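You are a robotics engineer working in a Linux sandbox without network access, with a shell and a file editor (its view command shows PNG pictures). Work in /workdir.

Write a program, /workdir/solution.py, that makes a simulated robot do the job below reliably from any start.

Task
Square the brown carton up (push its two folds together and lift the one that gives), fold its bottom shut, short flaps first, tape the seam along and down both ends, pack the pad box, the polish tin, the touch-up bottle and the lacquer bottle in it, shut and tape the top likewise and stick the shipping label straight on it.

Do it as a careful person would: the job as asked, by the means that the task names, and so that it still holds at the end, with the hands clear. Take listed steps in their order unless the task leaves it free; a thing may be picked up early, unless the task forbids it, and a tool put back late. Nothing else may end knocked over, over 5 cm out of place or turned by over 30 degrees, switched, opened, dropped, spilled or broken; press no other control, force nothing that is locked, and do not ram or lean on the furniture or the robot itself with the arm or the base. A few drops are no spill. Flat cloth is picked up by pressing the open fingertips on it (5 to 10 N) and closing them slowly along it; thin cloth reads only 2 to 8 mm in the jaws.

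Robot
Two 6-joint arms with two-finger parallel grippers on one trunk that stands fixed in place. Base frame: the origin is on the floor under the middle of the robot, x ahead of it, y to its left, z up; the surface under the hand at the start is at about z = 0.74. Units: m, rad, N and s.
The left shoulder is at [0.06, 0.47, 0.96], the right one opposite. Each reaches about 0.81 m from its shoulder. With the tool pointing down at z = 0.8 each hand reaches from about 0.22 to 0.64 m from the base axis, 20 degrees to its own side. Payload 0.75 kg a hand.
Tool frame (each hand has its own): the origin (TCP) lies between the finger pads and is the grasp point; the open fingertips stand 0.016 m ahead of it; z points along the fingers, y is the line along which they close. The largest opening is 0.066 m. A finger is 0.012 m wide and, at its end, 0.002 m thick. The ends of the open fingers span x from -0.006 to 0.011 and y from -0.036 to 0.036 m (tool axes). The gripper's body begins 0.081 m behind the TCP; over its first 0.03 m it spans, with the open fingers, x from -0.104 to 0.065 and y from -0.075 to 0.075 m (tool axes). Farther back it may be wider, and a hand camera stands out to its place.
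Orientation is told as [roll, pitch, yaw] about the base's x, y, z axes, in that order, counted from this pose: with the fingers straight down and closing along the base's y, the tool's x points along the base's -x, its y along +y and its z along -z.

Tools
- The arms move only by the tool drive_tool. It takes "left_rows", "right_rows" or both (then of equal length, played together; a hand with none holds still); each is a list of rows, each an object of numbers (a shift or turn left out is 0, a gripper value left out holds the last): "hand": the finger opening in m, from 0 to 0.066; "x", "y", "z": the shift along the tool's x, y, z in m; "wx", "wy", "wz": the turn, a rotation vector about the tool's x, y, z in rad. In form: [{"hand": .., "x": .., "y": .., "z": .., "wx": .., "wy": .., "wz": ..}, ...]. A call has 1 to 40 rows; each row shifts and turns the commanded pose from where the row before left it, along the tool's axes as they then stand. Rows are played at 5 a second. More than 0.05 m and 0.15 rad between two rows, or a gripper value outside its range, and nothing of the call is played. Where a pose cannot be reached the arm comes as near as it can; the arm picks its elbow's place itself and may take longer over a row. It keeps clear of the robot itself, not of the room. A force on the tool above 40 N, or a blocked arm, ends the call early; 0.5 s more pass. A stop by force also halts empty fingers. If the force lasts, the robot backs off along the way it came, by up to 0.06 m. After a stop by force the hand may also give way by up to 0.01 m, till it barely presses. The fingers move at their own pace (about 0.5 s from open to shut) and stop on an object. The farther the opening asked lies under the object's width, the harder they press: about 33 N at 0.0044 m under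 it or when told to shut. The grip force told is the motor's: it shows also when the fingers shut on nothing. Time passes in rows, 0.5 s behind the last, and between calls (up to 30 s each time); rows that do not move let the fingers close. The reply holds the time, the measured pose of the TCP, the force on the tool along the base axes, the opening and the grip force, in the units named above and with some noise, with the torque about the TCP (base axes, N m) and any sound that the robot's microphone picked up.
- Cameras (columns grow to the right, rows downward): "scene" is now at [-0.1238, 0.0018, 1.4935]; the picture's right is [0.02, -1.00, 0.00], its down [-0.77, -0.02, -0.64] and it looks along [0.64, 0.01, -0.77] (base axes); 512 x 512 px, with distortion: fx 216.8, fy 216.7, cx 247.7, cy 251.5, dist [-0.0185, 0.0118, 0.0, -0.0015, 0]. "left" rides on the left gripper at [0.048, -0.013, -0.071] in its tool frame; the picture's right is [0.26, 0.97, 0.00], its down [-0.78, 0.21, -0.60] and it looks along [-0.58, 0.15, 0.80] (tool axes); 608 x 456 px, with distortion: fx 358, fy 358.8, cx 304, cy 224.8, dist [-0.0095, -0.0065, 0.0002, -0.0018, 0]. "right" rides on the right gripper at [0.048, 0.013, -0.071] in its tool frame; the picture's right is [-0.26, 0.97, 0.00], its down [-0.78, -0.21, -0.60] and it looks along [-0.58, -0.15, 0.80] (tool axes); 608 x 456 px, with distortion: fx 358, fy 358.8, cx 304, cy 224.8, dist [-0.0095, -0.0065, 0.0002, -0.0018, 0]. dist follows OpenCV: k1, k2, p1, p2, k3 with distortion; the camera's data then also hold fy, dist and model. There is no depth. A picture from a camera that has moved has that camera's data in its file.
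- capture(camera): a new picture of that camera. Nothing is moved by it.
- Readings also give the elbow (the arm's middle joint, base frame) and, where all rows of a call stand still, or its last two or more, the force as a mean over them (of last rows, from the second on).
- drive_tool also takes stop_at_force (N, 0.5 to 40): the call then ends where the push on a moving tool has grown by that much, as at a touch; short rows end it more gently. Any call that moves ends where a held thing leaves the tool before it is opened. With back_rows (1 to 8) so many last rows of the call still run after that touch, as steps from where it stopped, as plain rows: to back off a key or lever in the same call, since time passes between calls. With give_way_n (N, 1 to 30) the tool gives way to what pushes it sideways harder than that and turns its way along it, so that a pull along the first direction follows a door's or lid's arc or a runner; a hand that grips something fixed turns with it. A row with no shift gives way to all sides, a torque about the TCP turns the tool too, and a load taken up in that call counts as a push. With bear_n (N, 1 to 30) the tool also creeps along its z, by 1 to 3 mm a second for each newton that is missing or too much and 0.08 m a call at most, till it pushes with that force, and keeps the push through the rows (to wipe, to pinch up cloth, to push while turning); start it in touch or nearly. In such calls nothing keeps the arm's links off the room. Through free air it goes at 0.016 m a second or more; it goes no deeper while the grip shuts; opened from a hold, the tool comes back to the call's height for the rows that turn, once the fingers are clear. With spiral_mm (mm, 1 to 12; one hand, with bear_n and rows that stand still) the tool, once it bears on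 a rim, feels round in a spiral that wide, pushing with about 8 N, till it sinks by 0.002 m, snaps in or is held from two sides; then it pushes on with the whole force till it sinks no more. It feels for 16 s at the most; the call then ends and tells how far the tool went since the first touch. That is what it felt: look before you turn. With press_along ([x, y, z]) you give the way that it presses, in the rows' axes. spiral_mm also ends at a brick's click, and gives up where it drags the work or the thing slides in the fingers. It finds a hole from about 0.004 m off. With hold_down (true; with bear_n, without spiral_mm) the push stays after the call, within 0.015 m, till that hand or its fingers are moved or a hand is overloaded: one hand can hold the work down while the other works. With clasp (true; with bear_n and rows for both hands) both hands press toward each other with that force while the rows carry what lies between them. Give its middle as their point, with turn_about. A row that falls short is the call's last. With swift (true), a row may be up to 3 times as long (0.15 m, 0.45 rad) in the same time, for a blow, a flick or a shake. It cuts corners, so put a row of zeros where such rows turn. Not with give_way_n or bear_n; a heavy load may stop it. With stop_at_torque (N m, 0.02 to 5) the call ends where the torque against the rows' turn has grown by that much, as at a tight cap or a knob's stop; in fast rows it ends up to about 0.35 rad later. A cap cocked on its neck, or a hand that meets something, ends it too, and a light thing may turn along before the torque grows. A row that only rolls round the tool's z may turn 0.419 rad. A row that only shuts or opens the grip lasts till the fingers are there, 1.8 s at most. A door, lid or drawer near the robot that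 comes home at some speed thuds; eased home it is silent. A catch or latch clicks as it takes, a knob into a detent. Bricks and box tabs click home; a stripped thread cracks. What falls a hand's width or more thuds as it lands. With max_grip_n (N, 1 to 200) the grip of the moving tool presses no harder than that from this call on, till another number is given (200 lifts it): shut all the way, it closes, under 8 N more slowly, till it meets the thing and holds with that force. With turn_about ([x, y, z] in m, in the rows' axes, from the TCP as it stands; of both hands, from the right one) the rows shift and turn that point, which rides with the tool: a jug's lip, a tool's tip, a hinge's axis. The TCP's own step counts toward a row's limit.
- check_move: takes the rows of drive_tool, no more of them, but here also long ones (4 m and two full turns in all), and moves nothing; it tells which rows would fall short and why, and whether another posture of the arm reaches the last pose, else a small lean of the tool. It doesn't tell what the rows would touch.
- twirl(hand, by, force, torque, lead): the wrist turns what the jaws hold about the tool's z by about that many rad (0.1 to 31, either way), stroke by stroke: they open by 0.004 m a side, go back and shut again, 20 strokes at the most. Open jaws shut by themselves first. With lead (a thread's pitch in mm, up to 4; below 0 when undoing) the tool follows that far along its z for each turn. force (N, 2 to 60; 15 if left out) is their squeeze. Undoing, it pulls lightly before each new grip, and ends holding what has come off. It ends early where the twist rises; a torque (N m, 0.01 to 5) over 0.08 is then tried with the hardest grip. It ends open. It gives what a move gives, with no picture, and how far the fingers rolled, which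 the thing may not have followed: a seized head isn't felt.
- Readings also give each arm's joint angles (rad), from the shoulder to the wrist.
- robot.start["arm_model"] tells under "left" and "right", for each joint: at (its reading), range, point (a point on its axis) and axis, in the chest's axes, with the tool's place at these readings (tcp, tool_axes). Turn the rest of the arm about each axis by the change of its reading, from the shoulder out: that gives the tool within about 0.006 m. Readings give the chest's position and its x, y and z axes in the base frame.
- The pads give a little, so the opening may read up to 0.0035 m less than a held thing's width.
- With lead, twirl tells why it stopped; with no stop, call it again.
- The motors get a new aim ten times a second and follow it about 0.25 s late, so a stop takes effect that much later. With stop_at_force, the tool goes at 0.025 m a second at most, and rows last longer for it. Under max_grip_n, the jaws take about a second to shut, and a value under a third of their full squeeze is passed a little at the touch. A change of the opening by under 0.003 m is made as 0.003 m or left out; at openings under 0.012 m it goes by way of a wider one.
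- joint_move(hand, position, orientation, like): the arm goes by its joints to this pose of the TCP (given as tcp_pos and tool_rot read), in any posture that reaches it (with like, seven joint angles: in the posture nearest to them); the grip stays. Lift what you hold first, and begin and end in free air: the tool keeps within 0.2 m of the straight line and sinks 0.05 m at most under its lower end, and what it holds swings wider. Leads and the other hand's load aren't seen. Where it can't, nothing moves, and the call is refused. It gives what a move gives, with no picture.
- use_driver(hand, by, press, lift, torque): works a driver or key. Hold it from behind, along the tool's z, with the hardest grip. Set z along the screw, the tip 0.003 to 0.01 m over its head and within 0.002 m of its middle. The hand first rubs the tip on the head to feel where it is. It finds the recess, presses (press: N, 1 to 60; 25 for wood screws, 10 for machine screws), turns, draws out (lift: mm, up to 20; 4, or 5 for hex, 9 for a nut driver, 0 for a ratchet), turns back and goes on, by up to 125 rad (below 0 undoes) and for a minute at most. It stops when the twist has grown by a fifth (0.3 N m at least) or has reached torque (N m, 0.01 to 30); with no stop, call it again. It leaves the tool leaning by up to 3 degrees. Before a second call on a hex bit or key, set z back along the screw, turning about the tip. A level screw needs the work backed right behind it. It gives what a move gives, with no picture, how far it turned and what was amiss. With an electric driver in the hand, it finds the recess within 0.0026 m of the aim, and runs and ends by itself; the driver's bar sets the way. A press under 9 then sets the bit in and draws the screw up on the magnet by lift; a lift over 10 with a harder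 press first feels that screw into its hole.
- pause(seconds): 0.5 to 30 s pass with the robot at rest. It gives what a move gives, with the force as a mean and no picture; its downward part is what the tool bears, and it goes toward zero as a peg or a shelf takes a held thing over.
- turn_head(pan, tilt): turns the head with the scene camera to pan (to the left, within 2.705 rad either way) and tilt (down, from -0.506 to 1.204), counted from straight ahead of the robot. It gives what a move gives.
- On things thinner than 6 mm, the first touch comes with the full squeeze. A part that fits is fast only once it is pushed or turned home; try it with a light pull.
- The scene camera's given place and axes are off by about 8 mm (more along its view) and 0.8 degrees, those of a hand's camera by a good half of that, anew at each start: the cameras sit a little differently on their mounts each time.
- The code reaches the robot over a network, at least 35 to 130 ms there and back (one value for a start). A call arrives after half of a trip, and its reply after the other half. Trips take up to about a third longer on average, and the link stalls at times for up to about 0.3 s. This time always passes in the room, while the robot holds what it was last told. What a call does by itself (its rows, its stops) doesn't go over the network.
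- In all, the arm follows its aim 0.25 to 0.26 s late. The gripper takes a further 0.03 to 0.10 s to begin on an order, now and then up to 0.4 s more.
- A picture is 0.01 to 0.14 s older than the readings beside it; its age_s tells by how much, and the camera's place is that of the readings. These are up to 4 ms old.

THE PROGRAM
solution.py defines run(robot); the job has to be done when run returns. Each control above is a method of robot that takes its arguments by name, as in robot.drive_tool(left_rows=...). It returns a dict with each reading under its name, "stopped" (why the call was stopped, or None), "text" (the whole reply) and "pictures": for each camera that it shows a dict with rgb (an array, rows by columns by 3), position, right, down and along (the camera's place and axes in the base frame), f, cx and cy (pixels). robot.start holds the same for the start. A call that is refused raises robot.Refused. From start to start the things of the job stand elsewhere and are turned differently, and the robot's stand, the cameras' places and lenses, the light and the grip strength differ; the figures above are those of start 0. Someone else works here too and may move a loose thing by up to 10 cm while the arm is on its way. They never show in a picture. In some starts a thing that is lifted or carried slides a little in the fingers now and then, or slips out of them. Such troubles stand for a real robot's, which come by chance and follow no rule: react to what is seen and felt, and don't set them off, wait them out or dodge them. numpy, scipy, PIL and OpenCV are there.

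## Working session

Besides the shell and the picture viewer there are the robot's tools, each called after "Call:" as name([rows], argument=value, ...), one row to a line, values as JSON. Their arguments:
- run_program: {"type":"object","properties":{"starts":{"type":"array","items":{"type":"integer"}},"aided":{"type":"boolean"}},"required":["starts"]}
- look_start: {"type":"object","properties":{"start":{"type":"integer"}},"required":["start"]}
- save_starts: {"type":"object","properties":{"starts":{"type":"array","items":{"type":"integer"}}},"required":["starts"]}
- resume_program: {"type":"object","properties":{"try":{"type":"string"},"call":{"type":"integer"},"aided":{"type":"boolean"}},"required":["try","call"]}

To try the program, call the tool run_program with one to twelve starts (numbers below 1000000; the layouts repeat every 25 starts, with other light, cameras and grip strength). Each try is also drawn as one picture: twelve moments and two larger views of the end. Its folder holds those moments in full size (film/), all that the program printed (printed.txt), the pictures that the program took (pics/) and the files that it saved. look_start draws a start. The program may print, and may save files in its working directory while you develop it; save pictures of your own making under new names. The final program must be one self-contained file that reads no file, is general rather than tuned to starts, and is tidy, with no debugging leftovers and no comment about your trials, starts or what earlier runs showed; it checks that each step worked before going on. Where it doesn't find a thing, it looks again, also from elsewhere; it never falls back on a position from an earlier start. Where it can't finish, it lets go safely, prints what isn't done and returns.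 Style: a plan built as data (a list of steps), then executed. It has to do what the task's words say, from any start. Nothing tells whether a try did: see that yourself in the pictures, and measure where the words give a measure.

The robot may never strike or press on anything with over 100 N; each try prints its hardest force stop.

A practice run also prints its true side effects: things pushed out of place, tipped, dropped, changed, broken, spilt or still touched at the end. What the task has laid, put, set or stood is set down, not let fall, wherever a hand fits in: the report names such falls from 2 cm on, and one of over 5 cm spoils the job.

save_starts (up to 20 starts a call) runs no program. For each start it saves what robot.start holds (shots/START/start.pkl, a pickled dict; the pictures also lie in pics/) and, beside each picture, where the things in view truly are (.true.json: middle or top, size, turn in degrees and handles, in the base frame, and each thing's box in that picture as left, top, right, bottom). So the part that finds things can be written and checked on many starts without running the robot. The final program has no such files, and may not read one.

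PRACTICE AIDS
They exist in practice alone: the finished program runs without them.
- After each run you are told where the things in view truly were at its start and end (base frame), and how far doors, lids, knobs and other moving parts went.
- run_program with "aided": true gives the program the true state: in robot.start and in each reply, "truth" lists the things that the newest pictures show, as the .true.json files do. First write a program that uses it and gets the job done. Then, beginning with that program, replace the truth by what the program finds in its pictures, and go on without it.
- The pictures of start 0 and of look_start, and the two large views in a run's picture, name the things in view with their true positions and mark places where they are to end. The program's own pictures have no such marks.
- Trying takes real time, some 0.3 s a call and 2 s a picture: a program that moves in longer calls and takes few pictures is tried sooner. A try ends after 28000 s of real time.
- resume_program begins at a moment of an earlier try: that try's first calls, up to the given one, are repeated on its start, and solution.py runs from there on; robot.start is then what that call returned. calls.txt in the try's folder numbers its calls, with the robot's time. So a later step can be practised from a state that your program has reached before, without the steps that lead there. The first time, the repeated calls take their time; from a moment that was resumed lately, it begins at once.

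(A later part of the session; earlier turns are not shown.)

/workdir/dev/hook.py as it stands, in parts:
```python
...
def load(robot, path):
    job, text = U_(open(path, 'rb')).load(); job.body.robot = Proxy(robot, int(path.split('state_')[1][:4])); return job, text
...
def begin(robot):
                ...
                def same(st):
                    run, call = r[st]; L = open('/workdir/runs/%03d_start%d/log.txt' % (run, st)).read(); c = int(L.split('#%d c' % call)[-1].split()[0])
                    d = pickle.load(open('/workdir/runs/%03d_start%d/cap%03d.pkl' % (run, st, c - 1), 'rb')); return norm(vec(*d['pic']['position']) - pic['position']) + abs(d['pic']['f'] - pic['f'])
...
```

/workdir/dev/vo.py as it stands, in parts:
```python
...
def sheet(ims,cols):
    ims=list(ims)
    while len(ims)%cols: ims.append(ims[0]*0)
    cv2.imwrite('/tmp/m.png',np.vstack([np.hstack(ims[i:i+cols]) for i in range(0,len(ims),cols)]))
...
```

View /workdir/runs/092_start107/film.png

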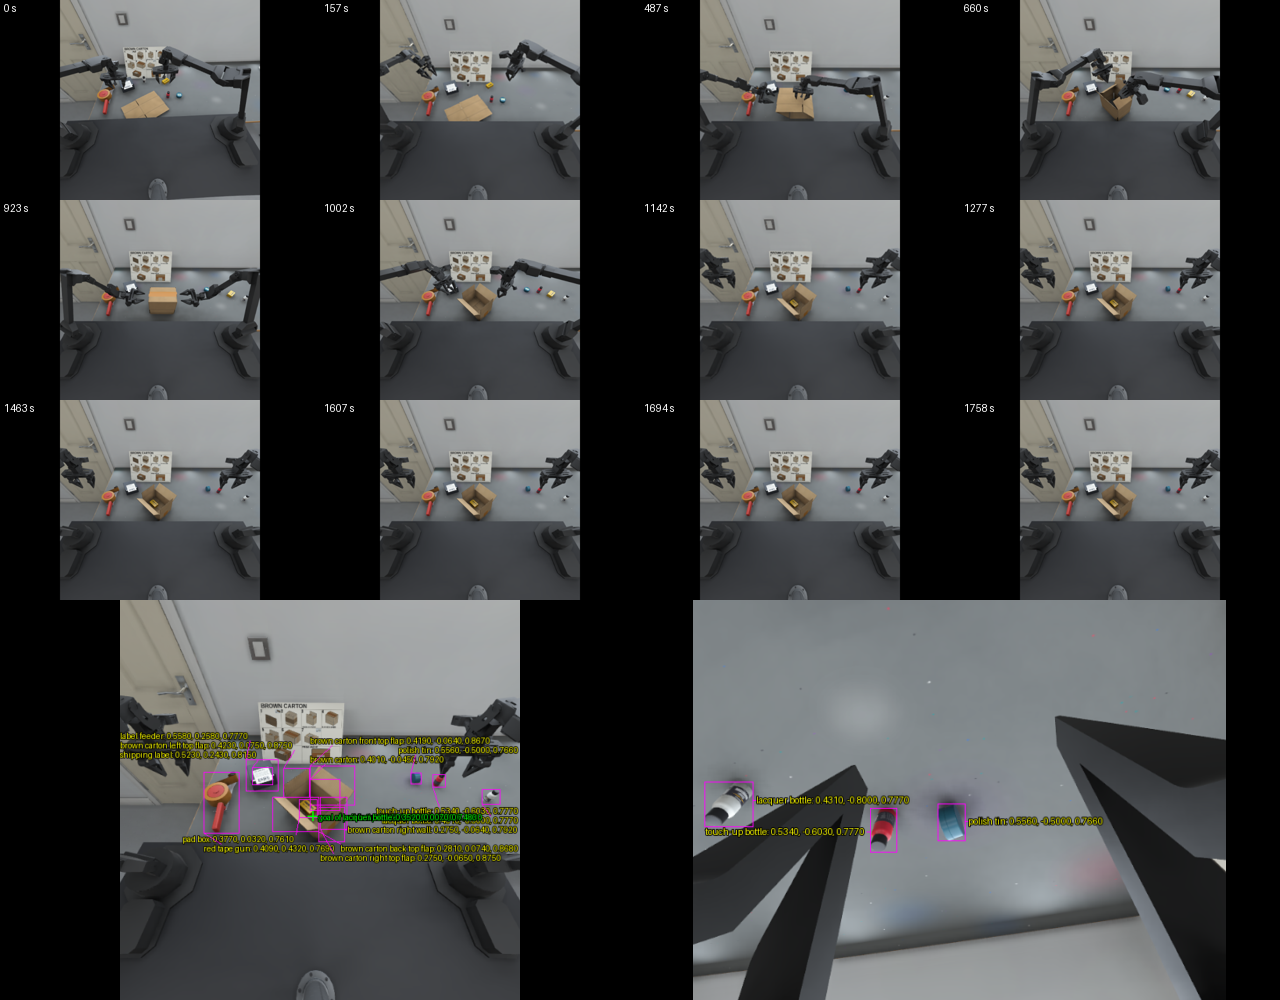

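```bash
cd /workdir; ls runs/092_start107 runs/092_start107/film; ls runs/092_start107/pics | wc -l; ls runs/092_start107/pics | tail -4; cat src/g_goods.py
```

```text
runs/092_start107:
calls.txt
film
film.png
pics
printed.txt
solution.py

runs/092_start107/film:
00_0s.png
01_157s.png
02_487s.png
03_660s.png
04_923s.png
05_1002s.png
06_1142s.png
07_1277s.png
08_1463s.png
09_1607s.png
10_1694s.png
11_1758s.png
644
996_left.json
996_left.png
997_right.json
997_right.png
# ---------------------------------------------------------------- the goods

SQUEEZE = 12        # the force that they are gripped with

# The places where goods wait to be packed, by their azimuth and distance from the right shoulder.
PARKING = [(-3, 0.5), (-16, 0.5), (-29, 0.5), (-42, 0.5), (-10, 0.38), (-36, 0.38)]

# A good's place in the carton: along and across the seam, the floor's height there, and how the hand may hold it.
Berth = namedtuple('Berth', 'along across floor facing styles')


def hold_on(good, facing, lean, offset=0.0, roll=0, skew=0):
    """The tool in a good's frame: its bulky side toward `facing`, its pads `offset` along from the middle."""
    R = yawed(facing + skew) @ turn_about((1, 0, 0), roll) @ leaning(vec(1, 0, 0), lean)
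    height = min(good.spans[0][2][1] - 0.009, 0.054 - 0.012 * sin(lean) ** 2)
    return Frame(heading(facing) * offset + UP * height - R @ vec(TIP_MIDDLE, 0, TIP - 0.007), R)


def hold_styles(good, frame):
    """The leans and slants that a good may be taken with, the plainest first."""
    leans = 10, 20, 30, 40, 48, 54
    if not frame.is_upright:
        leans = [way * lean for lean in range(40, 141, 10) for way in (1, -1)]
        styles = itertools.product(leans, (0,), (0, -8, 8), (0,))
    elif is_round(good):
        styles = itertools.product((*leans, 60, -40, -50), (0,), (0, -8, 8), (0,))
    else:
        styles = itertools.product((0, *leans, -40), (0, -0.015, -0.025), (0, -8, 8, -16, 16), (0, -10, 10, -20, 20))
    plainest = vec(0 if frame.is_upright else 90, 0, 0, 0)
    return sorted(styles, key=lambda style: np.abs(np.abs(style) - plainest) @ (0.5, 800, 2.5, 2))


def descent(arm, way, height, slant=0.0):
    """Ways that come down to this one, leaning away from the shoulder where the reach needs it.

    With a slant they come from behind the fingers, so that the hand's camera has the goal in view.
    """
    wanted, sideways = min(0.2, arm.most_leeway(way) - 0.005), np.cross(way.p - SHOULDER[arm.side], UP)
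    ways, lean, back = [way], 0, UP - slant * way.R[:, 2] * (1, 1, 0)
    for rise in height * np.linspace(0, 1, 6 + int(height / 0.015))[1:] ** 1.3:
        point = way.p + back * rise
        while arm.most_leeway(high := Way(point, turn_about(sideways, lean) @ way.R)) < wanted and lean < 40:
            lean += 2
        ways.insert(0, high)
    return ways


def opening_for(good):
    return min(WIDE, np.ptp(good.spans[0][1]) + 0.026)


def ease_of(job, side, good, tool):
    """How well an arm can come down to a tool pose, by its leeway and its gap to other things; or None."""
    arm = job.body.arms[side]
    if arm.most_leeway(tool) < 0.035:
        return None
    track, least = arm.best_track(descent(arm, Way(*tool), 0.06, 1))
    if least < 0.03:
        return None
    gap = min(job.body.room(side, q, opening_for(good), [good.name])[1:-1].min() for q in track[::-4])
    q = track[-1]
    balls = arm.balls(q, opening_for(good))
    over_table = balls[:, 2] - balls[:, 3] - TABLE
    if gap < 0.002 or abs(q[4]) < STRAIGHT or over_table[[0, 4]].min() < 0.002 or over_table[8:].min() < 0.005:
        return None
    return 3 * min(least, 0.2) + 15 * min(gap, 0.03) - 0.08 * abs(q[5]) - 0.05 * abs(q[3])


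def easiest(job, side, good, options):
    """Of these frames and holds for a good, the pair that an arm manages best; or None."""
    rated = [(ease, option) for option in options if (ease := ease_of(job, side, good, option[0] * option[1]))]
    return max(rated, key=lambda pair: pair[0])[1] if rated else None


def hold_for(job, side, good, frame, style):
    option = easiest(job, side, good, [(frame, hold_on(good, facing, *style))
                                       for facing in range(0, 360, 5 if is_round(good) else 180)])
    return option and option[1]


def plan_carry(job, side, good, goals):
    """A hold that an arm can take a good with, and a frame from the first list of goals that suits it; or None."""
    frame = job.places[good.name]
    for style in hold_styles(good, frame):
        hold = hold_for(job, side, good, frame, style)
        for frames in goals if hold else ():
            option = easiest(job, side, good, [(goal, hold) for goal in frames])
            if option:
                return good, side, hold, option[0]
    return None


def parking_goals(job, good, rest):
    """The free places beside the right arm. The pad box, or a fallen bottle's foot, is to point away from it."""
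    taken = [job.places[other.name].p for other in GOODS if other is not good or job.places[good.name].is_upright]
    if rest is TOPPLED:
        turns = range(140, 221, 20)
    else:
        turns = range(0, 360, 15) if is_round(good) else (0, -20, 20, 180, 160, 200)
    spots = [level(*(SHOULDER['right'] + heading(azimuth) * distance)[:2], TABLE, azimuth)
             for azimuth, distance in PARKING]
    return [[spot * level(0, 0, 0, angle) * rest for angle in turns]
            for spot in spots if all(norm(point - spot.p) > 0.085 for point in taken)]


def relay_goals(job, good, rest):
    """Places on the flat carton from where the right arm can take a good on."""
    def suits(frame):
        leans = (50, -50) if rest is TOPPLED else (30,)
        return (is_round(good) and rest is BASE) or any(hold_for(job, 'right', good, frame, (lean,)) for lean in leans)

    if job.opened > 2 or job.is_on_carton(job.places[good.name].p):
        return []
    spots = [job.carton * level(x, y, FLAT_HEIGHT, 0) for x, y in ((0.02, -0.12), (0.07, -0.15), (-0.03, -0.1))]
    return [list(filter(suits, (spot * level(0, 0, 0, angle) * rest for angle in range(0, 360, 15)))) for spot in spots]


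def plan_shove(job, good):
    """An arm, and the ways on which its shut fingers can push a good toward a shoulder; or None."""
    body, middle = job.body, job.footing(good, job.places[good.name].at(*good.spot)).p + UP * 0.011
    others, shut = body.blocks((good.name, 'backdrop'))[1:], hand_balls(0)
    options = itertools.product((0.07, 0.045), SIDES[::-1], (0, -25, 25, -50, 50), SIDES, range(10, 55, 4))
    for length, target, swerve, side, lean in options:
        push = heading(azimuth_of(SHOULDER[target] - middle) + swerve)
        way = fingertips_at(middle, leaning(heading(azimuth_of(middle - SHOULDER[side])), lean), opening=0.0)
        while gaps_to_blocks(np.c_[Frame(way.p, way.R).place(shut[:, :3]), shut[:, 3]],
                             body.things[good.name]).min() < 0.005:
            way = way._replace(p=way.p - push * 0.004)
        ways = [way._replace(p=way.p + push * gone) for gone in np.linspace(0, length, 12)]
        if (gaps_to_blocks(np.r_[middle + push * length, 0.03][None], others).min() > 0
                and body.arms[side].best_track(ways)[1] > 0.03
                and all(ease_of(job, side, good, Frame(end.p, end.R)) for end in (ways[0], ways[-1]))):
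            return good, side, ways
    return None


def pick_good(job, good, side, hold):
    body, arm, (length, width, height) = job.body, job.body.arms[side], np.ptp(good.spans[0], axis=1)
    ways = descent(arm, Way(*(job.places[good.name] * hold)), 0.06, 1)
    body.travel({side: [ways[0]._replace(opening=WIDE)] + ways[1:]})
    ways = descent(arm, Way(*(confirm(job, good, side) * hold)), 0.06, 1)
    body.follow({side: [way._replace(opening=opening_for(good)) for way in ways[:4]]})
    body.settle(side)
    body.follow({side: ways[4:]})
    body.grip(side, 0.0, max_grip_n=SQUEEZE)
    body.wait(0.5)
    job.sure.discard(good.name)
    require(-0.007 < body.opening(side) - width < 0.012, f'the fingers missed the {good.name}')
    del body.things[good.name]
    job.held[side] = good, hold
    arm.load, arm.opening = Load(np.array([[*hold.local(UP * height / 2), norm((length, height)) / 2]])), width
    body.follow({side: descent(arm, ways[-1], 0.05)[-2::-1]})


def set_good(job, side, frame, height, slant=1):
    """Sets down what a hand holds, from that height, and goes back up."""
    body, arm, (good, hold) = job.body, job.body.arms[side], job.held[side]
    ways = descent(arm, raised(Way(*(frame * hold)), 0.002), height)
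    body.travel({side: ways}, step=0.025)
    middle = len(ways) // 3
    body.follow({side: ways[1:middle]})
    body.settle(side)
    require(body.opening(side) > 0.012, f'the {good.name} has slipped out')
    body.follow({side: ways[middle:]})
    arm.load = EMPTY
    body.grip(side, min(WIDE, body.opening(side) + 0.014), max_grip_n=200)
    del job.held[side]
    job.note(good, frame)
    body.follow({side: descent(arm, ways[-1], height, slant)[-2::-1]})


def make_room_for(job, side):
    if abs(job.body.arms[OTHER[side]].way.p[1]) < 0.35:
        job.body.rest(OTHER[side])


def carry(job, good, side, hold, goal):
    make_room_for(job, side)
    pick_good(job, good, side, hold)
    set_good(job, side, goal, 0.06)
    job.body.grip(side, WIDE)
    confirm(job, good, side)


def shove(job, good, side, ways):
    body, arm = job.body, job.body.arms[side]
    down = descent(arm, ways[0], 0.06, 1)
    make_room_for(job, side)
    body.travel({side: [down[0]._replace(opening=WIDE)] + down[1:] + ways})
    confirm(job, good, side)
    body.grip(side, 0.0)
    job.sure.discard(good.name)
    body.follow({side: down[1:] + ways[1:] + descent(arm, ways[-3], 0.06)[::-1]})
    body.grip(side, WIDE)
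    job.note(good, job.places[good.name].moved(ways[-2].p - ways[0].p))
    find(job, good)


def move_toward_parking(job, goods):
    """Moves one of these goods on.

    What the right arm cannot reach, the left one hands on by way of the flat carton. A fallen bottle that cannot be
    stood up as it lies is first laid handier, and what neither hand can take is shoved nearer.
    """
    carries = (plan_carry(job, side, good, goals(job, good, rest))
               for rest in (BASE, TOPPLED) for side, goals in (('right', parking_goals), ('left', relay_goals))
               for good in goods if rest is BASE or not job.places[good.name].is_upright)
    for action, plans in ((carry, carries), (shove, (plan_shove(job, good) for good in goods))):
        if plan := next(filter(None, plans), None):
            action(job, *plan)
            return
    raise Failure(f'the {goods[0].name} is out of reach')


def is_parked(job, good):
    frame = job.places[good.name]
    return good.name in job.sure and frame.is_upright and frame.p[1] < SHOULDER['right'][1] + 0.01


def set_goods_aside(job):
    """Clears the middle of the table."""
    for good in GOODS:
        if good.name not in job.sure:
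            find(job, good)
    for _ in range(3 * len(GOODS)):
        if waiting := [good for good in GOODS if not is_parked(job, good)]:
            waiting.sort(key=lambda good: norm(job.places[good.name].p - SHOULDER['right']))
            move_toward_parking(job, waiting)


def are_goods_aside(job):
    return all(is_parked(job, good) for good in GOODS)


def pack(job, good, berth):
    """Stands a good on the carton's floor, clear of where the flaps will swing."""
    def best_hold():
        holds = (hold_for(job, 'right', good, job.places[good.name], style) for style in berth.styles)
        return next(filter(None, holds), None)

    def distance(other):
        return norm(job.places[other.name].p - job.places[good.name].p)

    body = job.body
    find(job, good)
    for _ in range(3):
        if not best_hold():
            crowd = [other for other in GOODS if other.name in body.things and distance(other) < 0.1]
            move_toward_parking(job, sorted(crowd, key=distance))
    hold = best_hold()
    require(hold, f'the {good.name} is out of reach')
    look(job)
    body.rest('left')
    box, yaw = job.carton, berth.facing - azimuth_of(-hold.R[:, 0])
    goal = box * level(berth.along, berth.across, TABLE + berth.floor - box.p[2], yaw)
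    pick_good(job, good, 'right', hold)
    body.travel({'right': descent(body.arms['right'], Way(*(goal * hold)), 0.197)}, step=0.025)
    confirm_carton(job)
    set_good(job, 'right', goal, 0.195, slant=0)
    del body.things[good.name]


def is_packed(job, good):
    """Looks where the good was set down; failing that, on the table and then all over the carton's floor."""
    def is_inside(frame):
        return (np.abs(floor.local(frame.p)[:2]) < (LENGTH / 2, WIDTH / 2)).all()

    floor, last = job.carton * level(0, 0, TABLE + 0.006 - job.carton.p[2], 0), job.places[good.name]
    if is_inside(last) and measure(good, [job.eyes.peer('right', last.at(*good.spot), -UP, 0.3)], last, 0.02):
        return True
    found = locate(job, good)
    if found and not is_inside(found):
        return False
    job.body.things.pop(good.name, None)
    for slant in (0, 0.25, -0.25):
        views = [job.eyes.peer('right', floor.p, floor.R[:, 1] * slant - UP, 0.3)]
        for along in (-0.06, 0, 0.06):
            near = floor * level(along, 0, 0, 0)
            if (measure(good, views, near, 0.055, good.turns)
                    or (good in BOTTLES and measure(good, views, near * TOPPLED, 0.055, range(0, 360, 12)))):
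                return True
    return False
```

```bash
cd /workdir && grep -H "held thing left\|slipped out\|not come along" runs/0[789]*/log.txt 2>/dev/null | grep FAIL | sed 's/runs\///; s/\/log.txt//; s/; the commanded pose.*one//; s/the held thing left the tool/LEFT/' | cut -c1-170; grep -n -i -B3 -A2 "left the tool" runs/092_start107/calls.txt | cut -c1-200; tail -3 runs/092_start107/calls.txt | cut -c1-200
```

```text
078_start10:   FAIL #211 c49 stopped in row 7 (right hand): LEFT @ set_goods_aside>carry>carry>pick_good>follow>play>take>take
081_start21:   FAIL #976 c254 the label has not come along @ stick_label>lay_label>measure_label
081_start21:   FAIL #1043 c275 the label has not come along @ stick_label>lay_label>measure_label
081_start22:   FAIL #198 c47 stopped in row 5 (right hand): LEFT @ set_goods_aside>carry>carry>set_good>travel
081_start22:   FAIL #234 c55 stopped in row 8 (right hand): LEFT @ set_goods_aside>carry>carry>set_good>travel
081_start3:   FAIL #1141 c292 the carton does not come along @ stick_label>slide_box
081_start3:   FAIL #1191 c319 the carton does not come along @ stick_label>slide_box
081_start3:   FAIL #1241 c346 the carton does not come along @ stick_label>slide_box
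081_start3:   FAIL #1291 c373 the carton does not come along @ stick_label>slide_box
084_start10:   FAIL #157 c43 stopped in row 1 (right hand): LEFT @ set_goods_aside>carry>carry>set_good>travel
084_start10:   FAIL #222 c55 stopped in row 8 (right hand): LEFT @ set_goods_aside>carry>carry>set_good>travel
084_start15:   FAIL #140 c41 stopped in row 4 (right hand): LEFT @ set_goods_aside>carry>carry>set_good>travel
085_start10:   FAIL #153 c43 stopped in row 8 (right hand): LEFT @ set_goods_aside>carry>carry>pick_good
085_start18:   FAIL #417 c115 stopped in row 7 (left hand): LEFT @ tape_seam>take_gun>shift>glide
085_start2:   FAIL #772 c208 stopped in row 32 (left hand): LEFT @ tape_seam>put_gun_back>travel
085_start22:   FAIL #732 c197 stopped in row 10 (left hand): LEFT @ tape_seam>take_gun>shift>glide
087_start53:   FAIL #293 c60 stopped in row 8 (right hand): LEFT @ set_goods_aside>move_toward_parking>carry>carry>pick_good
087_start53:   FAIL #686 c174 stopped in row 6 (right hand): LEFT @ pack>travel
087_start56:   FAIL #403 c108 stopped in row 7 (left hand): LEFT @ tape_seam>take_gun>shift>glide
087_start61:   FAIL #400 c109 stopped in row 5 (left hand): LEFT @ tape_seam>lay_tape>approach_carton>approach>travel
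089_start58:   FAIL #169 c45 stopped in row 8 (right hand): LEFT @ set_goods_aside>move_toward_parking>carry>carry>pick_good
089_start58:   FAIL #233 c52 stopped in row 6 (left hand): LEFT @ set_goods_aside>move_toward_parking>carry>carry>set_good>travel
089_start62:   FAIL #139 c41 stopped in row 4 (right hand): LEFT @ set_goods_aside>move_toward_parking>carry>carry>set_good>travel
089_start68:   FAIL #645 c174 stopped in row 6 (right hand): LEFT @ pack>pick_good
089_start71:   FAIL #559 c152 stopped in row 8 (right hand): LEFT @ pack>pick_good
089_start71:   FAIL #780 c207 stopped in row 14 (left hand): LEFT @ tape_seam>take_gun>shift>glide
1050 1753.4 s pause
1051 1753.5 s capture
1052 1757.5 s drive_tool
```

```bash
cd /workdir && export OMP_NUM_THREADS=1 OPENBLAS_NUM_THREADS=1; cat src/c_see.py; awk '$2>1060 && $2<1160' runs/092_start107/calls.txt | tr '\n' ';' | cut -c1-2500
```

```text
# ---------------------------------------------------------------- pictures

def ramp(values, low, high):
    return np.clip((values - low) / (high - low), 0, 1)


def camera_frame(picture):
    u, _, v = np.linalg.svd(np.c_[picture['right'], picture['down'], picture['along']])
    return Frame(vec(*picture['position']), u @ v)


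def nudged(frame, change):
    """A frame turned by the first three numbers and shifted by the last three, in its own axes."""
    return frame * Frame(change[3:], turn(change[:3]))


HUES = {'card': (33, 7, 0.33), 'amber': (30, 10, 0.55), 'red': (359, 12, 0.55), 'yellow': (46, 6, 0.62),
        'teal': (196, 10, 0.42)}                    # hue, its tolerance, saturation


class View:
    """One picture, with the camera's true place and the parts of it that the robot hides."""

    def __init__(self, eyes, camera, picture):
        body = eyes.body
        self.camera = camera
        self.focus, self.centre = vec(picture['f'], picture['fy']), vec(picture['cx'], picture['cy'])
        self.distortion = vec(*picture['dist'])
        self.given = camera_frame(picture)
        self.joints = {side: arm.read_joints(body.reply) for side, arm in body.arms.items()}
        self.openings = {side: body.opening(side) for side in SIDES}
        if camera in SIDES:
            self.mount = eyes.mounts[camera]
            self.joints[camera] = AS_DRAWN[camera].joints_near(self.given * self.mount.inverse, self.joints[camera])
        self.read_colours(picture['rgb'])
        self.align(eyes.errors)

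    def posture_with(self, side, errors):
        return Linkage(side, errors[6:]).posture(self.joints[side])

    def frame_with(self, errors):
        """The camera's place, given its mount's six errors and, on a hand, the arm's nine."""
        if self.camera not in SIDES:
            return nudged(self.given, errors)
        return nudged(self.posture_with(self.camera, errors).tool * self.mount, errors[:6])

    def align(self, errors):
        self.frame = self.frame_with(errors[self.camera])
        self.maps = {}
        columns, rows = np.meshgrid(*(np.arange(1.5, count, 4) for count in self.size))
        pixels = np.c_[columns.ravel(), rows.ravel()]
        deck = FIXTURES[1]
        hidden = (np.abs(deck.frame.local(self.on_level(pixels, DECK))) <= deck.half + 0.002)[:, :2].all(1)
        rays = self.rays(pixels)
        for side in SIDES:
            on_hand = hand_balls(self.openings[side])
            balls = arm_balls(self.posture_with(side, errors[side]), on_hand)
            if side == self.camera:
                balls = np.delete(balls, slice(8, len(on_hand)), axis=0)
            middles = self.frame.local(balls[:, :3])
            touch = np.sqrt(np.maximum((middles ** 2).sum(1) - (1.1 * balls[:, 3]) ** 2, 1e-6))
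            hidden |= (rays @ middles.T > touch).any(1)
        self.hidden = cv2.resize(hidden.reshape(rows.shape).astype(np.uint8), self.size) > 0

    def project(self, points, frame=None):
        local = (frame or self.frame).local(points)
        flat = np.clip(local[..., :2] / np.maximum(local[..., 2:], 1e-3), -30, 30)
        x, y = flat[..., 0], flat[..., 1]
        k1, k2, p1, p2, _ = self.distortion
        r = np.minimum(x * x + y * y, 2.5)
        gain = 1 + k1 * r + k2 * r * r
        return np.stack([x * gain + 2 * p1 * x * y + p2 * (r + 2 * x * x),
                         y * gain + 2 * p2 * x * y + p1 * (r + 2 * y * y)], -1) * self.focus + self.centre

    def rays(self, pixels):
        """Unit vectors in the camera's axes."""
        lens = np.c_[np.r_[np.diag(self.focus), [(0, 0)]], np.r_[self.centre, 1]]
        flat = cv2.undistortPoints(np.reshape(pixels, (-1, 1, 2)).astype(float), lens, self.distortion)[:, 0]
        rays = np.c_[flat, np.ones(len(flat))]
        return rays / np.linalg.norm(rays, axis=1, keepdims=True)

    def on_level(self, pixels, z):
        rays = self.rays(pixels) @ self.frame.R.T
        return self.frame.p + rays * (z - self.frame.p[2]) / np.minimum(rays[:, 2:], -1e-3)

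    def scale(self, point):
        """Pixels to a metre at a point."""
        return self.focus[0] / max(self.frame.local(point)[2], 0.1)

    def read_colours(self, rgb):
        """Takes out the colour cast, going by the many grey things in view."""
        rgb = cv2.GaussianBlur(rgb.astype(np.float32), (0, 0), 0.6)
        self.glare = ramp(rgb[..., :2].min(2), 235, 253)
        some = rgb[::4, ::4].reshape(-1, 3)
        grey = some[(some.min(1) > 0.76 * some.max(1)) & (some.min(1) > 25) & (some.max(1) < 245)]
        rgb /= np.median(grey / grey.mean(1, keepdims=True), axis=0).astype(np.float32)
        self.hue, saturation, self.value = cv2.split(cv2.cvtColor(rgb, cv2.COLOR_RGB2HSV))
        self.saturation = saturation * self.value / (self.value + 10)
        self.size = self.hue.shape[::-1]

    def likeness(self, colour):
        """For each pixel, how like that colour it is; not a number where the robot is in the way."""
        if colour not in self.maps:
            if colour in HUES:
                hue, tolerance, saturation = HUES[colour]
                like = ramp(self.saturation, 0.15 * saturation, saturation)
                like *= ramp(-np.abs(wrap(self.hue - hue)), -2 * tolerance, -tolerance)
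                if colour == 'yellow':      # it is bright enough to be washed out
                    like = np.maximum(like, self.glare)
            elif colour == 'dark':
                like = -np.log(self.value * (1 + 2 * ramp(self.saturation, 0.15, 0.65)) + 15)
            else:
                like = 1.5 * np.log(self.value * (1 - self.saturation) + 60)
                if colour == 'paper':
                    like = cv2.morphologyEx(like, cv2.MORPH_CLOSE, np.ones((5, 5) if self.camera in SIDES else (3, 3)))
            self.maps[colour] = np.where(self.hidden, np.nan, like).astype(np.float32)
        return self.maps[colour]

    def sample(self, colours, pixels):
        """Each row of `pixels` read in the likeness of its own colour."""
        values = np.empty(pixels.shape[:2], np.float32)
        for colour in set(colours):
            rows = colours == colour
            values[rows] = cv2.remap(self.likeness(colour), pixels[rows].astype(np.float32), None, cv2.INTER_LINEAR,
                                     borderValue=math.nan)
        return values


def frames_of(views):
    return [view.frame for view in views]


# A shape is a list of convex parts. The nearer ones cover the farther, and flat ones lie on top of all others.
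Part = namedtuple('Part', 'colour corners is_flat', defaults=(False,))
Fit = namedtuple('Fit', 'values support seen doubt')


def cuboid(colour, xs, ys, zs):
    return Part(colour, np.array(list(itertools.product(xs, ys, zs)), float), len(zs) == 1)


def drum(colour, rings, x=0.0, y=0.0):
    """An upright round part, by the heights and radii of its rings."""
    corners = [(x + r * cos(a), y + r * sin(a), z) for z, r in rings for a in range(0, 360, 15)]
    return Part(colour, np.array(corners), len(rings) == 1)


def placed(frame, shape):
    return [part._replace(corners=frame.place(part.corners)) for part in shape]


def corners_of(shape):
    return np.concatenate([part.corners for part in shape])


class Outline:
    """Points on the edges that a shape shows to a camera, each of them between two of its corners."""

    def __init__(self, view, shape, frame, spacing):
        corners = corners_of(shape)
        pixels, depths = view.project(corners, frame), frame.local(corners)[:, 2]
        hulls, samples, starts = [], [np.zeros((0, 6))], np.cumsum([0] + [len(part.corners) for part in shape])
        order = sorted(range(len(shape)), key=lambda n: (shape[n].is_flat, -norm(shape[n].corners.mean(0) - frame.p)))
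        for layer, number in enumerate(order):
            own = np.arange(starts[number], starts[number + 1])
            first = own[cv2.convexHull(pixels[own].astype(np.float32), returnPoints=False)[:, 0]]
            second = np.roll(first, -1)
            runs = pixels[second] - pixels[first]
            lengths = np.linalg.norm(runs, axis=1) + 1e-6
            if depths[own].min() > 0.015:
                normals, ends = runs[:, ::-1] * (1, -1) / lengths[:, None], np.cumsum(lengths)
                marks = np.arange(spacing / 2, ends[-1], spacing)
                edge = np.searchsorted(ends, marks)
                samples.append(np.c_[first[edge], second[edge], 1 - (ends[edge] - marks) / lengths[edge],
                                     normals[edge], np.full(len(edge), layer)])
                hulls.append((layer, normals, (normals * pixels[first]).sum(1)))
        samples, colours = np.concatenate(samples), np.array([shape[number].colour for number in order] + [''])
        self.ends, self.shares = samples[:, :2].astype(int), samples[:, 2:3]
        self.normals, layers = samples[:, 3:5], samples[:, 5].astype(int)
        self.colours = colours[layers]
        outside, beside = view.project(self.points(corners), frame) + self.normals, np.full(len(layers), -1)
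        for layer, normals, reaches in hulls:
            beside[(outside @ normals.T < reaches).all(1)] = layer
        near_picture = (np.abs(outside - view.centre) < view.size).all(1)
        self.keep((beside < layers) & (colours[beside] != self.colours) & near_picture)

    def keep(self, chosen):
        self.ends, self.shares = self.ends[chosen], self.shares[chosen]
        self.normals, self.colours = self.normals[chosen], self.colours[chosen]

    def points(self, corners):
        return corners[self.ends[:, 0]] * (1 - self.shares) + corners[self.ends[:, 1]] * self.shares

    def match(self, view, pixels, radius):
        """Seeks an edge across each point, keeps the points that have one and returns how many were in sight."""
        steps = np.arange(-math.ceil(radius) - 3, math.ceil(radius) + 3.1, 0.5)
        profiles = view.sample(self.colours, pixels[:, None] + steps[:, None] * self.normals[:, None])
        taps = np.arange(-2.5, 2.6, 0.5)
        taps *= np.exp(-taps ** 2 / 2)
        falls = np.lib.stride_tricks.sliding_window_view(profiles, len(taps), axis=1) @ (-2 * taps / np.abs(taps).sum())
        steps, middle = steps[5:-5], falls[:, 1:-1]
        in_sight = np.isfinite(falls[:, len(steps) // 2])
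        peaks = (middle >= falls[:, :-2]) & (middle > falls[:, 2:]) & (middle > 0.12)
        merits = np.where(peaks, np.minimum(middle, 0.6) * (1 - 0.5 * np.abs(steps[1:-1]) / (radius + 1)), 0)
        best, rows = merits.argmax(1) + 1, np.arange(len(falls))
        before, at, after = (falls[rows, best + i] for i in (-1, 0, 1))
        found = in_sight & (merits.max(1, initial=0) > 0)
        offsets = steps[best] + 0.25 * (after - before) / np.maximum(2 * at - before - after, 1e-6)
        self.targets = ((pixels * self.normals).sum(1) + offsets)[found]
        self.keep(found)
        return in_sight.sum()

    def errors(self, view, corners, frame):
        return (view.project(self.points(corners), frame) * self.normals).sum(1) - self.targets


def fit(views, model, guess, spread, radii, start=None):
    """The numbers for which `model`, giving a shape and the cameras' places, agrees best with the views.

    They are taken to lie about `spread` from `guess`; edges are sought within each of the `radii` in turn.
    """
    guess, spread = vec(*guess), vec(*spread)
    values = guess if start is None else start
    for radius in radii:
        shape, frames = model(values)
        corners, matches, seen = corners_of(shape), [], 0
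        for number, (view, frame) in enumerate(zip(views, frames)):
            outline = Outline(view, shape, frame, 5 if view.camera in SIDES else 2.5)
            reach = max(radius * view.scale(corners.mean(0)), 2)
            seen += outline.match(view, view.project(outline.points(corners), frame), reach)
            matches.append((number, outline, max(reach / 5, 0.7)))

        def misfit(trial):
            trial_shape, trial_frames = model(trial)
            trial_corners = corners_of(trial_shape)
            errors = np.concatenate([outline.errors(views[number], trial_corners, trial_frames[number]) / tolerance
                                     for number, outline, tolerance in matches])
            return np.r_[np.sign(errors) * np.sqrt(np.log1p(errors ** 2)), 2 * (trial - guess) / spread]

        result = least_squares(misfit, values, x_scale=spread, max_nfev=6, ftol=1e-3)
        values = result.x
    agreeing = (np.abs(result.fun[:-len(guess)]) < 1.3).sum()
    return Fit(values, agreeing / max(seen, 1), seen, 2 * np.sqrt(np.diag(np.linalg.inv(result.jac.T @ result.jac))))


def seek(views, shape, around, radius, step, turns=(0,)):
    """The place near `around`, turned by one of `turns`, where a shape's outline stands out best; with its score."""
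    marks = np.arange(-(radius // step), radius // step + 1) * step
    shifts = np.array([(x, y, 0) for x in marks for y in marks])
    size = np.ptp(corners_of(shape), axis=0).max()
    best = -math.inf, around
    for angle in turns:
        frame = around.moved(ZERO, angle)
        parts, total, seen, wanted = placed(frame, shape), np.zeros(len(shifts)), 0, 1
        for view in views:
            scale = view.scale(frame.p)
            outline = Outline(view, parts, view.frame, max(size * scale / 20, 1.5))
            pixels = view.project(outline.points(corners_of(parts))[:, None] + shifts)
            across = outline.normals[:, None] * max(0.8 * step * scale, 1.2)
            contrast = view.sample(outline.colours, pixels - across) - view.sample(outline.colours, pixels + across)
            total += np.nansum(np.tanh(contrast / 0.25), axis=0)
            seen, wanted = seen + np.isfinite(contrast).sum(0), max(wanted, len(contrast))
        scores = total / (0.5 * wanted + 0.75 * seen)
        if scores.max() > best[0]:
            best = scores.max(), frame.moved(shifts[scores.argmax()])
    return best


def blobs(view, colour, size, z):
    """Where, on a level, the view shows patches of this colour and size; the plainest first."""
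    like = view.likeness(colour)
    like = np.where(np.isnan(like), np.nanmedian(like), like)
    width = 0.3 * size * view.scale(view.on_level(view.centre, z)[0])
    patches = cv2.GaussianBlur(like, (0, 0), width) - cv2.GaussianBlur(like, (0, 0), 2.5 * width)
    rows, columns = np.nonzero((patches == cv2.dilate(patches, np.ones((5, 5)))) & (patches > 0.02))
    order = np.argsort(-patches[rows, columns])
    return view.on_level(np.c_[columns, rows][order], z) if len(order) else np.zeros((0, 3))


class Eyes:
    """The three cameras, and where to hold the hands so that theirs see a thing."""

    def __init__(self, body):
        self.body = body
        self.errors = {'scene': np.zeros(6), 'left': np.zeros(15), 'right': np.zeros(15)}
        self.mounts = {side: arm.read_tool(body.reply).inverse * camera_frame(body.reply['pictures'][side])
                       for side, arm in body.arms.items()}

    def snap(self, camera):
        if not self.body.at_rest:
            self.body.wait(0.6)
        return View(self, camera, self.body.robot.capture(camera=camera)['pictures'][camera])

    def calibrate(self, views, shape, frame):
        """Finds the errors of the joints and the cameras' mounts from views of a known shape near `frame`."""
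        def errors_in(values):
            return {'scene': values[3:9], 'left': values[9:24], 'right': values[24:]}

        def model(values):
            errors = errors_in(values)
            return (placed(frame * level(*values[:2], 0, values[2]), shape),
                    [view.frame_with(errors[view.camera]) for view in views])

        values = np.r_[ZERO, self.errors['scene'], self.errors['left'], self.errors['right']]
        on_hand = [0.008] * 3 + [0.005] * 3 + [0.03, 0.01, 0.02, 0.08, 0.08, 0.08] + [0.008, 0.008, 0.004]
        spread = [0.015, 0.015, 3] + [0.012] * 3 + [0.008] * 3 + on_hand * 2
        for radii in ((0.09, 0.06, 0.045, 0.03), (0.045, 0.03, 0.015, 0.007), (0.015, 0.007, 0.003, 0.002)):
            result = fit(views, model, values * 0, spread, radii, start=values)
            values = result.values
            for view in views:
                view.align(errors_in(values))
        self.errors = errors_in(values)
        for side, arm in self.body.arms.items():
            arm.errors = self.errors[side][6:]
        return frame * level(*values[:2], 0, values[2]), result.support

    def stance(self, side, target, direction, distance):
        """Joint angles from which the camera sees `target` past the fingertips, with a chance roll; or None."""
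        body, mount = self.body, self.mounts[side]
        sight = Frame(mount.p, axes_from(mount.R[:, 2] + 0.4 * UP, mount.R[:, 0]))
        eye = Frame(target - unit(direction) * distance, axes_from(direction, body.random.normal(size=3)))
        track, least = body.arms[side].best_track([eye * sight.inverse])
        if least < 0.12:
            return None
        q, = track
        is_easy = q[2] > 0.8 and abs(q[3]) < 1.7 and abs(q[4]) > 0.2
        return q if is_easy and body.room(side, q, WIDE).min() > 0.035 else None

    def go(self, stances):
        arms = self.body.arms
        self.body.travel({side: [Way(*arms[side].posture(q).tool, WIDE if arms[side].load is EMPTY else None)]
                          for side, q in stances.items()})

    def near_stance(self, side, target, direction, distance):
        """A stance that looks about that way, and is not far to go to."""
        arm, found = self.body.arms[side], []
        for spread in np.linspace(0.01, 0.5, 1200):
            q = self.stance(side, target, unit(direction) + self.body.random.normal(0, spread, 3),
                            distance * (1 + self.body.random.uniform(0, 1.5 * spread)))
            if q is not None:
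                found.append((np.abs(q - arm.q).max() + abs(q[5]) + 8 * spread, q))
            if len(found) == 12:
                break
        require(found, f'the {side} camera cannot be brought to bear')
        return min(found, key=lambda option: option[0])[1]

    def peer(self, side, target, direction, distance):
        self.go({side: self.near_stance(side, target, direction, distance)})
        return self.snap(side)

    def circle(self, side, target, count):
        """Pictures of one place from postures that differ as much as they can."""
        random = self.body.random
        directions = (heading(random.uniform(0, 360)) * random.uniform(0, 1) - UP for _ in range(2500))
        stances = (self.stance(side, target, direction, random.uniform(0.26, 0.38)) for direction in directions)
        options = [q for q in stances if q is not None and q[4] > 0 and abs(q[5]) < 2.4]
        require(len(options) > count, f'the {side} camera cannot be brought to bear')
        options, chosen = np.array(options), [self.body.arms[side].q]
        for _ in range(count):
            apart = np.linalg.norm((options[:, None] - chosen) * (2, 2, 2, 1, 1.5, 0.6), axis=2).min(1)
            chosen.append(options[apart.argmax()])
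        views, q, chosen = [], chosen[0], chosen[1:]
        while chosen:
            q = chosen.pop(int(np.abs(np.array(chosen) - q).max(1).argmin()))
            self.go({side: q})
            views.append(self.snap(side))
        return views


571 1063.2 s drive_tool;572 1067.0 s drive_tool;573 1068.1 s pause;574 1068.2 s capture;575 1072.5 s drive_tool;576 1073.7 s pause;577 1073.7 s capture;578 1076.3 s drive_tool;579 1077.5 s pause;580 1077.5 s capture;581 1081.6 s drive_tool;582 1082.7 s pause;583 1082.8 s capture;584 1082.9 s capture;585 1082.9 s capture;586 1085.3 s drive_tool;587 1086.1 s joint_move;588 1089.8 s drive_tool;589 1091.0 s pause;590 1091.0 s capture;591 1092.5 s drive_tool;592 1093.4 s drive_tool;593 1094.4 s drive_tool;594 1095.3 s drive_tool;595 1097.1 s drive_tool;596 1099.5 s drive_tool;597 1100.5 s pause;598 1102.7 s drive_tool;599 1104.8 s drive_tool;600 1105.6 s joint_move;601 1106.3 s joint_move;602 1107.7 s drive_tool;603 1109.1 s drive_tool;604 1111.0 s drive_tool;605 1112.2 s pause;606 1112.2 s capture;607 1116.2 s drive_tool;608 1117.3 s pause;609 1117.4 s capture;610 1121.0 s drive_tool;611 1122.2 s pause;612 1122.2 s capture;613 1126.2 s drive_tool;614 1127.4 s pause;615 1127.4 s capture;616 1132.0 s drive_tool;617 1133.2 s pause;618 1133.2 s capture;619 1137.6 s drive_tool;620 1138.8 s pause;621 1138.8 s capture;622 1142.3 s drive_tool;623 1143.4 s pause;624 1143.5 s capture;625 1146.1 s drive_tool;626 1147.2 s pause;627 1147.3 s capture;628 1147.4 s capture;629 1150.9 s drive_tool;630 1152.0 s pause;631 1152.1 s capture;632 1155.7 s drive_tool;633 1156.8 s pause;634 1156.9 s capture;635 1159.9 s drive_tool;
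```

```bash
cd /workdir && export OMP_NUM_THREADS=1 OPENBLAS_NUM_THREADS=1; cat > /tmp/v.py <<'EOF'
exec(open('/workdir/dev/vo.py').read())
import json
ims=[]
for n in (577,580,590,606,609,612,615,618,621):
    f=glob.glob('/workdir/runs/092_start107/pics/%d_*.png'%n)[0]; im=cv2.imread(f); j=json.load(open(f[:-4]+'.json'))
    h=cv2.cvtColor(im,cv2.COLOR_BGR2HSV); m=((h[...,0]>88)&(h[...,0]<108)&(h[...,1]>110)&(h[...,2]>60)).astype(np.uint8)
    m=cv2.erode(m,np.ones((3,3)))
    if m.sum()<5: continue
    r,c=np.median(np.nonzero(m),axis=1); k=2.5
    ims.append(cv2.warpAffine(im,np.array([[k,0,150-k*c],[0,k,150-k*r]]),(300,300),flags=cv2.INTER_CUBIC))
sheet(ims,4)
EOF
python3 /tmp/v.py; grep -n "def state\|def cap" -A6 dev/vo.py | head -30; ls runs/086_start*/solution.py | head -1; grep -n "knock" -i -B2 -A22 runs/086_start*/solution.py | grep -v "^--" | head -50 | cut -c1-220
```

```text
5:def caps(run,st='*'): return [pickle.load(open(f,'rb')) for f in sorted(glob.glob(glob.glob('/workdir/runs/%03d_start%s'%(run,st))[0]+'/cap*.pkl'))]
6-def startof(n): return pickle.load(open('/workdir/shots/%d/start.pkl'%n,'rb'))
7-class R_: pass
8-def eyes_for(n):
9-    r=R_(); r.start=startof(n); return Eyes(Body(r))
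10-def view(e,d):
11-    e.body.reply=d['rep']; v=View(e,d['cam'],d['pic']); v.rgb=d['pic']['rgb']; v.truth={x['name'].replace('brown carton','c').replace(' ','_'):x for x in d.get('truth') or []}; v.tag=d.get('tag'); return v
--
59:def state(run,st,call=None):
60-    fs=sorted(glob.glob('/workdir/runs/%03d_start%d/state_*.pkl'%(run,st))); f=fs[-1] if call is None else [x for x in fs if int(x.split('state_')[1][:4])<=call][-1]
61-    class U(U_):
62-        def find_class(s,m,n): return globals()[n] if n in globals() and not m.startswith(('numpy','builtins')) else super().find_class(m,n)
63-    return U(open(f,'rb')).load()
64:def cap(run,st,i): return pickle.load(open('/workdir/runs/%03d_start%d/cap%03d.pkl'%(run,st,i),'rb'))
runs/086_start26/solution.py
runs/086_start26/solution.py-2694-TRIES = 5
runs/086_start26/solution.py-2695-UNTIL = 'set the goods aside'
runs/086_start26/solution.py:2696:def knock(job):
runs/086_start26/solution.py-2697-    body = job.body; good = min(BOTTLES, key=lambda g: norm(job.places[g.name].p - SHOULDER['right']))
runs/086_start26/solution.py-2698-    top = job.places[good.name].p + UP * 0.062; rnd = np.random.default_rng(int(abs(top[1]) * 1e5))
runs/086_start26/solution.py-2699-    for _ in range(200):
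runs/086_start26/solution.py-2700-        push = heading(rnd.uniform(0, 360)); R = leaning(heading(azimuth_of(top - SHOULDER['right'])), 20)
runs/086_start26/solution.py-2701-        ways = [fingertips_at(top + push * s, R, opening=0.0) for s in np.linspace(-0.04, 0.02, 7)]
runs/086_start26/solution.py-2702-        if best_start('right', ways)[1] > 0.05 and all(ease_of(job, 'right', good, Frame(w.p, w.R)) for w in ways[::6]) and all(gaps_to_blocks(np.r_[(top + push * s)[:2], TABLE + .02, .0
runs/086_start26/solution.py:2703:    down = descent('right', ways[0], 0.06); log('   KNOCK', good.name, azimuth_of(push))
runs/086_start26/solution.py-2704-    body.travel({'right': down + ways}); body.follow({'right': down[1:] + ways[1:] + descent('right', ways[-1], 0.06)[::-1]}); body.grip('right', WIDE); body.wait(2)
runs/086_start26/solution.py-2705-    job.sure.discard(good.name)
runs/086_start26/solution.py-2706-_hs = hold_styles
runs/086_start26/solution.py-2707-def hold_styles(good, frame):
runs/086_start26/solution.py-2708-    return [s for s in _hs(good, frame) if good is not PAD_BOX or (s[0] <= 30 and abs(s[2]) < 10)]
runs/086_start26/solution.py-2709-def aside(job):
runs/086_start26/solution.py:2710:    if job.attempt == 0: knock(job)
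runs/086_start26/solution.py-2711-    set_goods_aside(job)
runs/086_start26/solution.py-2712-PLAN[2] = PLAN[2]._replace(action=aside)
runs/086_start26/solution.py-2713-_shove = shove
runs/086_start26/solution.py-2714-def shove(job, good, side, ways):
runs/086_start26/solution.py-2715-    log('   SHOVE', good.name, side, mm(ways[0].p), mm(ways[-1].p), 'lean %d' % np.degrees(np.arccos(-ways[0].R[2, 2]))); _shove(job, good, side, ways)
runs/086_start31/solution.py-2694-TRIES = 5
runs/086_start31/solution.py-2695-UNTIL = 'set the goods aside'
runs/086_start31/solution.py:2696:def knock(job):
runs/086_start31/solution.py-2697-    body = job.body; good = min(BOTTLES, key=lambda g: norm(job.places[g.name].p - SHOULDER['right']))
runs/086_start31/solution.py-2698-    top = job.places[good.name].p + UP * 0.062; rnd = np.random.default_rng(int(abs(top[1]) * 1e5))
runs/086_start31/solution.py-2699-    for _ in range(200):
runs/086_start31/solution.py-2700-        push = heading(rnd.uniform(0, 360)); R = leaning(heading(azimuth_of(top - SHOULDER['right'])), 20)
runs/086_start31/solution.py-2701-        ways = [fingertips_at(top + push * s, R, opening=0.0) for s in np.linspace(-0.04, 0.02, 7)]
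runs/086_start31/solution.py-2702-        if best_start('right', ways)[1] > 0.05 and all(ease_of(job, 'right', good, Frame(w.p, w.R)) for w in ways[::6]) and all(gaps_to_blocks(np.r_[(top + push * s)[:2], TABLE + .02, .0
runs/086_start31/solution.py:2703:    down = descent('right', ways[0], 0.06); log('   KNOCK', good.name, azimuth_of(push))
runs/086_start31/solution.py-2704-    body.travel({'right': down + ways}); body.follow({'right': down[1:] + ways[1:] + descent('right', ways[-1], 0.06)[::-1]}); body.grip('right', WIDE); body.wait(2)
runs/086_start31/solution.py-2705-    job.sure.discard(good.name)
runs/086_start31/solution.py-2706-_hs = hold_styles
runs/086_start31/solution.py-2707-def hold_styles(good, frame):
runs/086_start31/solution.py-2708-    return [s for s in _hs(good, frame) if good is not PAD_BOX or (s[0] <= 30 and abs(s[2]) < 10)]
runs/086_start31/solution.py-2709-def aside(job):
runs/086_start31/solution.py:2710:    if job.attempt == 0: knock(job)
runs/086_start31/solution.py-2711-    set_goods_aside(job)
runs/086_start31/solution.py-2712-PLAN[2] = PLAN[2]._replace(action=aside)
runs/086_start31/solution.py-2713-_shove = shove
runs/086_start31/solution.py-2714-def shove(job, good, side, ways):
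runs/086_start31/solution.py-2715-    log('   SHOVE', good.name, side, mm(ways[0].p), mm(ways[-1].p), 'lean %d' % np.degrees(np.arccos(-ways[0].R[2, 2]))); _shove(job, good, side, ways)
runs/086_start32/solution.py-2694-TRIES = 5
runs/086_start32/solution.py-2695-UNTIL = 'set the goods aside'
runs/086_start32/solution.py:2696:def knock(job):
runs/086_start32/solution.py-2697-    body = job.body; good = min(BOTTLES, key=lambda g: norm(job.places[g.name].p - SHOULDER['right']))
runs/086_start32/solution.py-2698-    top = job.places[good.name].p + UP * 0.062; rnd = np.random.default_rng(int(abs(top[1]) * 1e5))
runs/086_start32/solution.py-2699-    for _ in range(200):Traceback (most recent call last):
  File "/tmp/v.py", line 5, in <module>
    f=glob.glob('/workdir/runs/092_start107/pics/%d_*.png'%n)[0]; im=cv2.imread(f); j=json.load(open(f[:-4]+'.json'))
      ~~~~~~~~~~~~~~~~~~~~~~~~~~~~~~~~~~~~~~~~~~~~~~~~~~~~~~~^^^
IndexError: list index out of range
```

View /tmp/m.png

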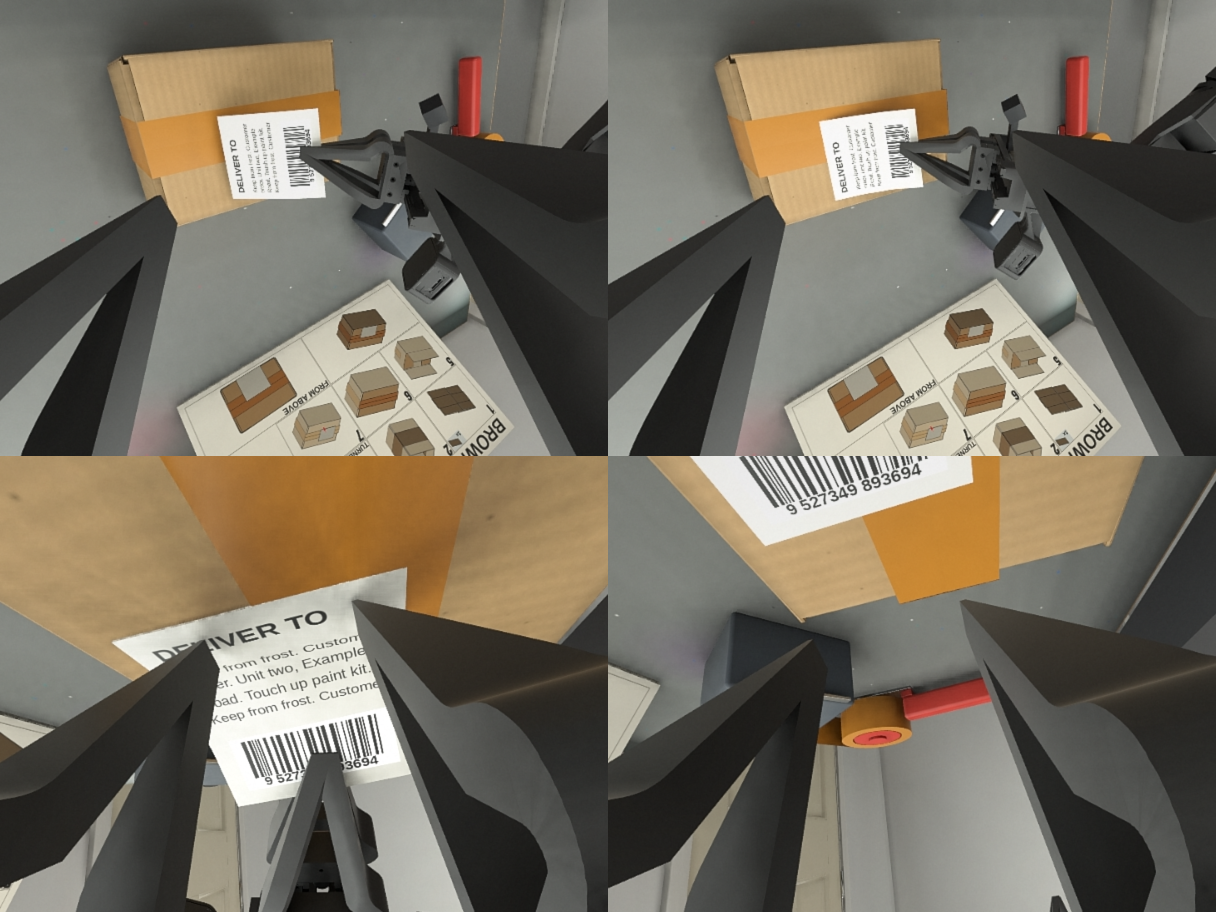

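```bash
cd /workdir && export OMP_NUM_THREADS=1 OPENBLAS_NUM_THREADS=1; ls runs/092_start107/pics | grep png | sort -n | awk -F_ '$1>540 && $1<630' | tr '\n' ' '; cat > /tmp/v.py <<'EOF'
exec(open('/workdir/dev/vo.py').read())
import json
ims=[]
fs=sorted(glob.glob('/workdir/runs/092_start107/pics/*right.png'),key=lambda f:int(os.path.basename(f).split('_')[0]))
for f in fs:
    if not 555<int(os.path.basename(f).split('_')[0])<640: continue
    im=cv2.imread(f)
    h=cv2.cvtColor(im,cv2.COLOR_BGR2HSV); m=((h[...,0]>88)&(h[...,0]<108)&(h[...,1]>110)&(h[...,2]>60)).astype(np.uint8)
    m=cv2.erode(m,np.ones((3,3)))
    if m.sum()<200: continue
    r,c=np.median(np.nonzero(m),axis=1); k=2.
    ims.append(cv2.warpAffine(im,np.array([[k,0,125-k*c],[0,k,125-k*r]]),(250,250),flags=cv2.INTER_CUBIC))
sheet(ims[:8],4)
EOF
python3 /tmp/v.py
```

```text
541_right.png 545_scene.png 546_left.png 547_right.png 551_scene.png 552_left.png 553_right.png 557_scene.png 558_left.png 559_right.png 563_scene.png 564_left.png 565_right.png 569_scene.png 570_left.png 571_right.png 582_scene.png 583_left.png 584_right.png 587_right.png 590_right.png 593_scene.png 594_left.png 595_right.png 599_right.png 611_scene.png 620_right.png 623_right.png 626_right.png 629_scene.png 
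```

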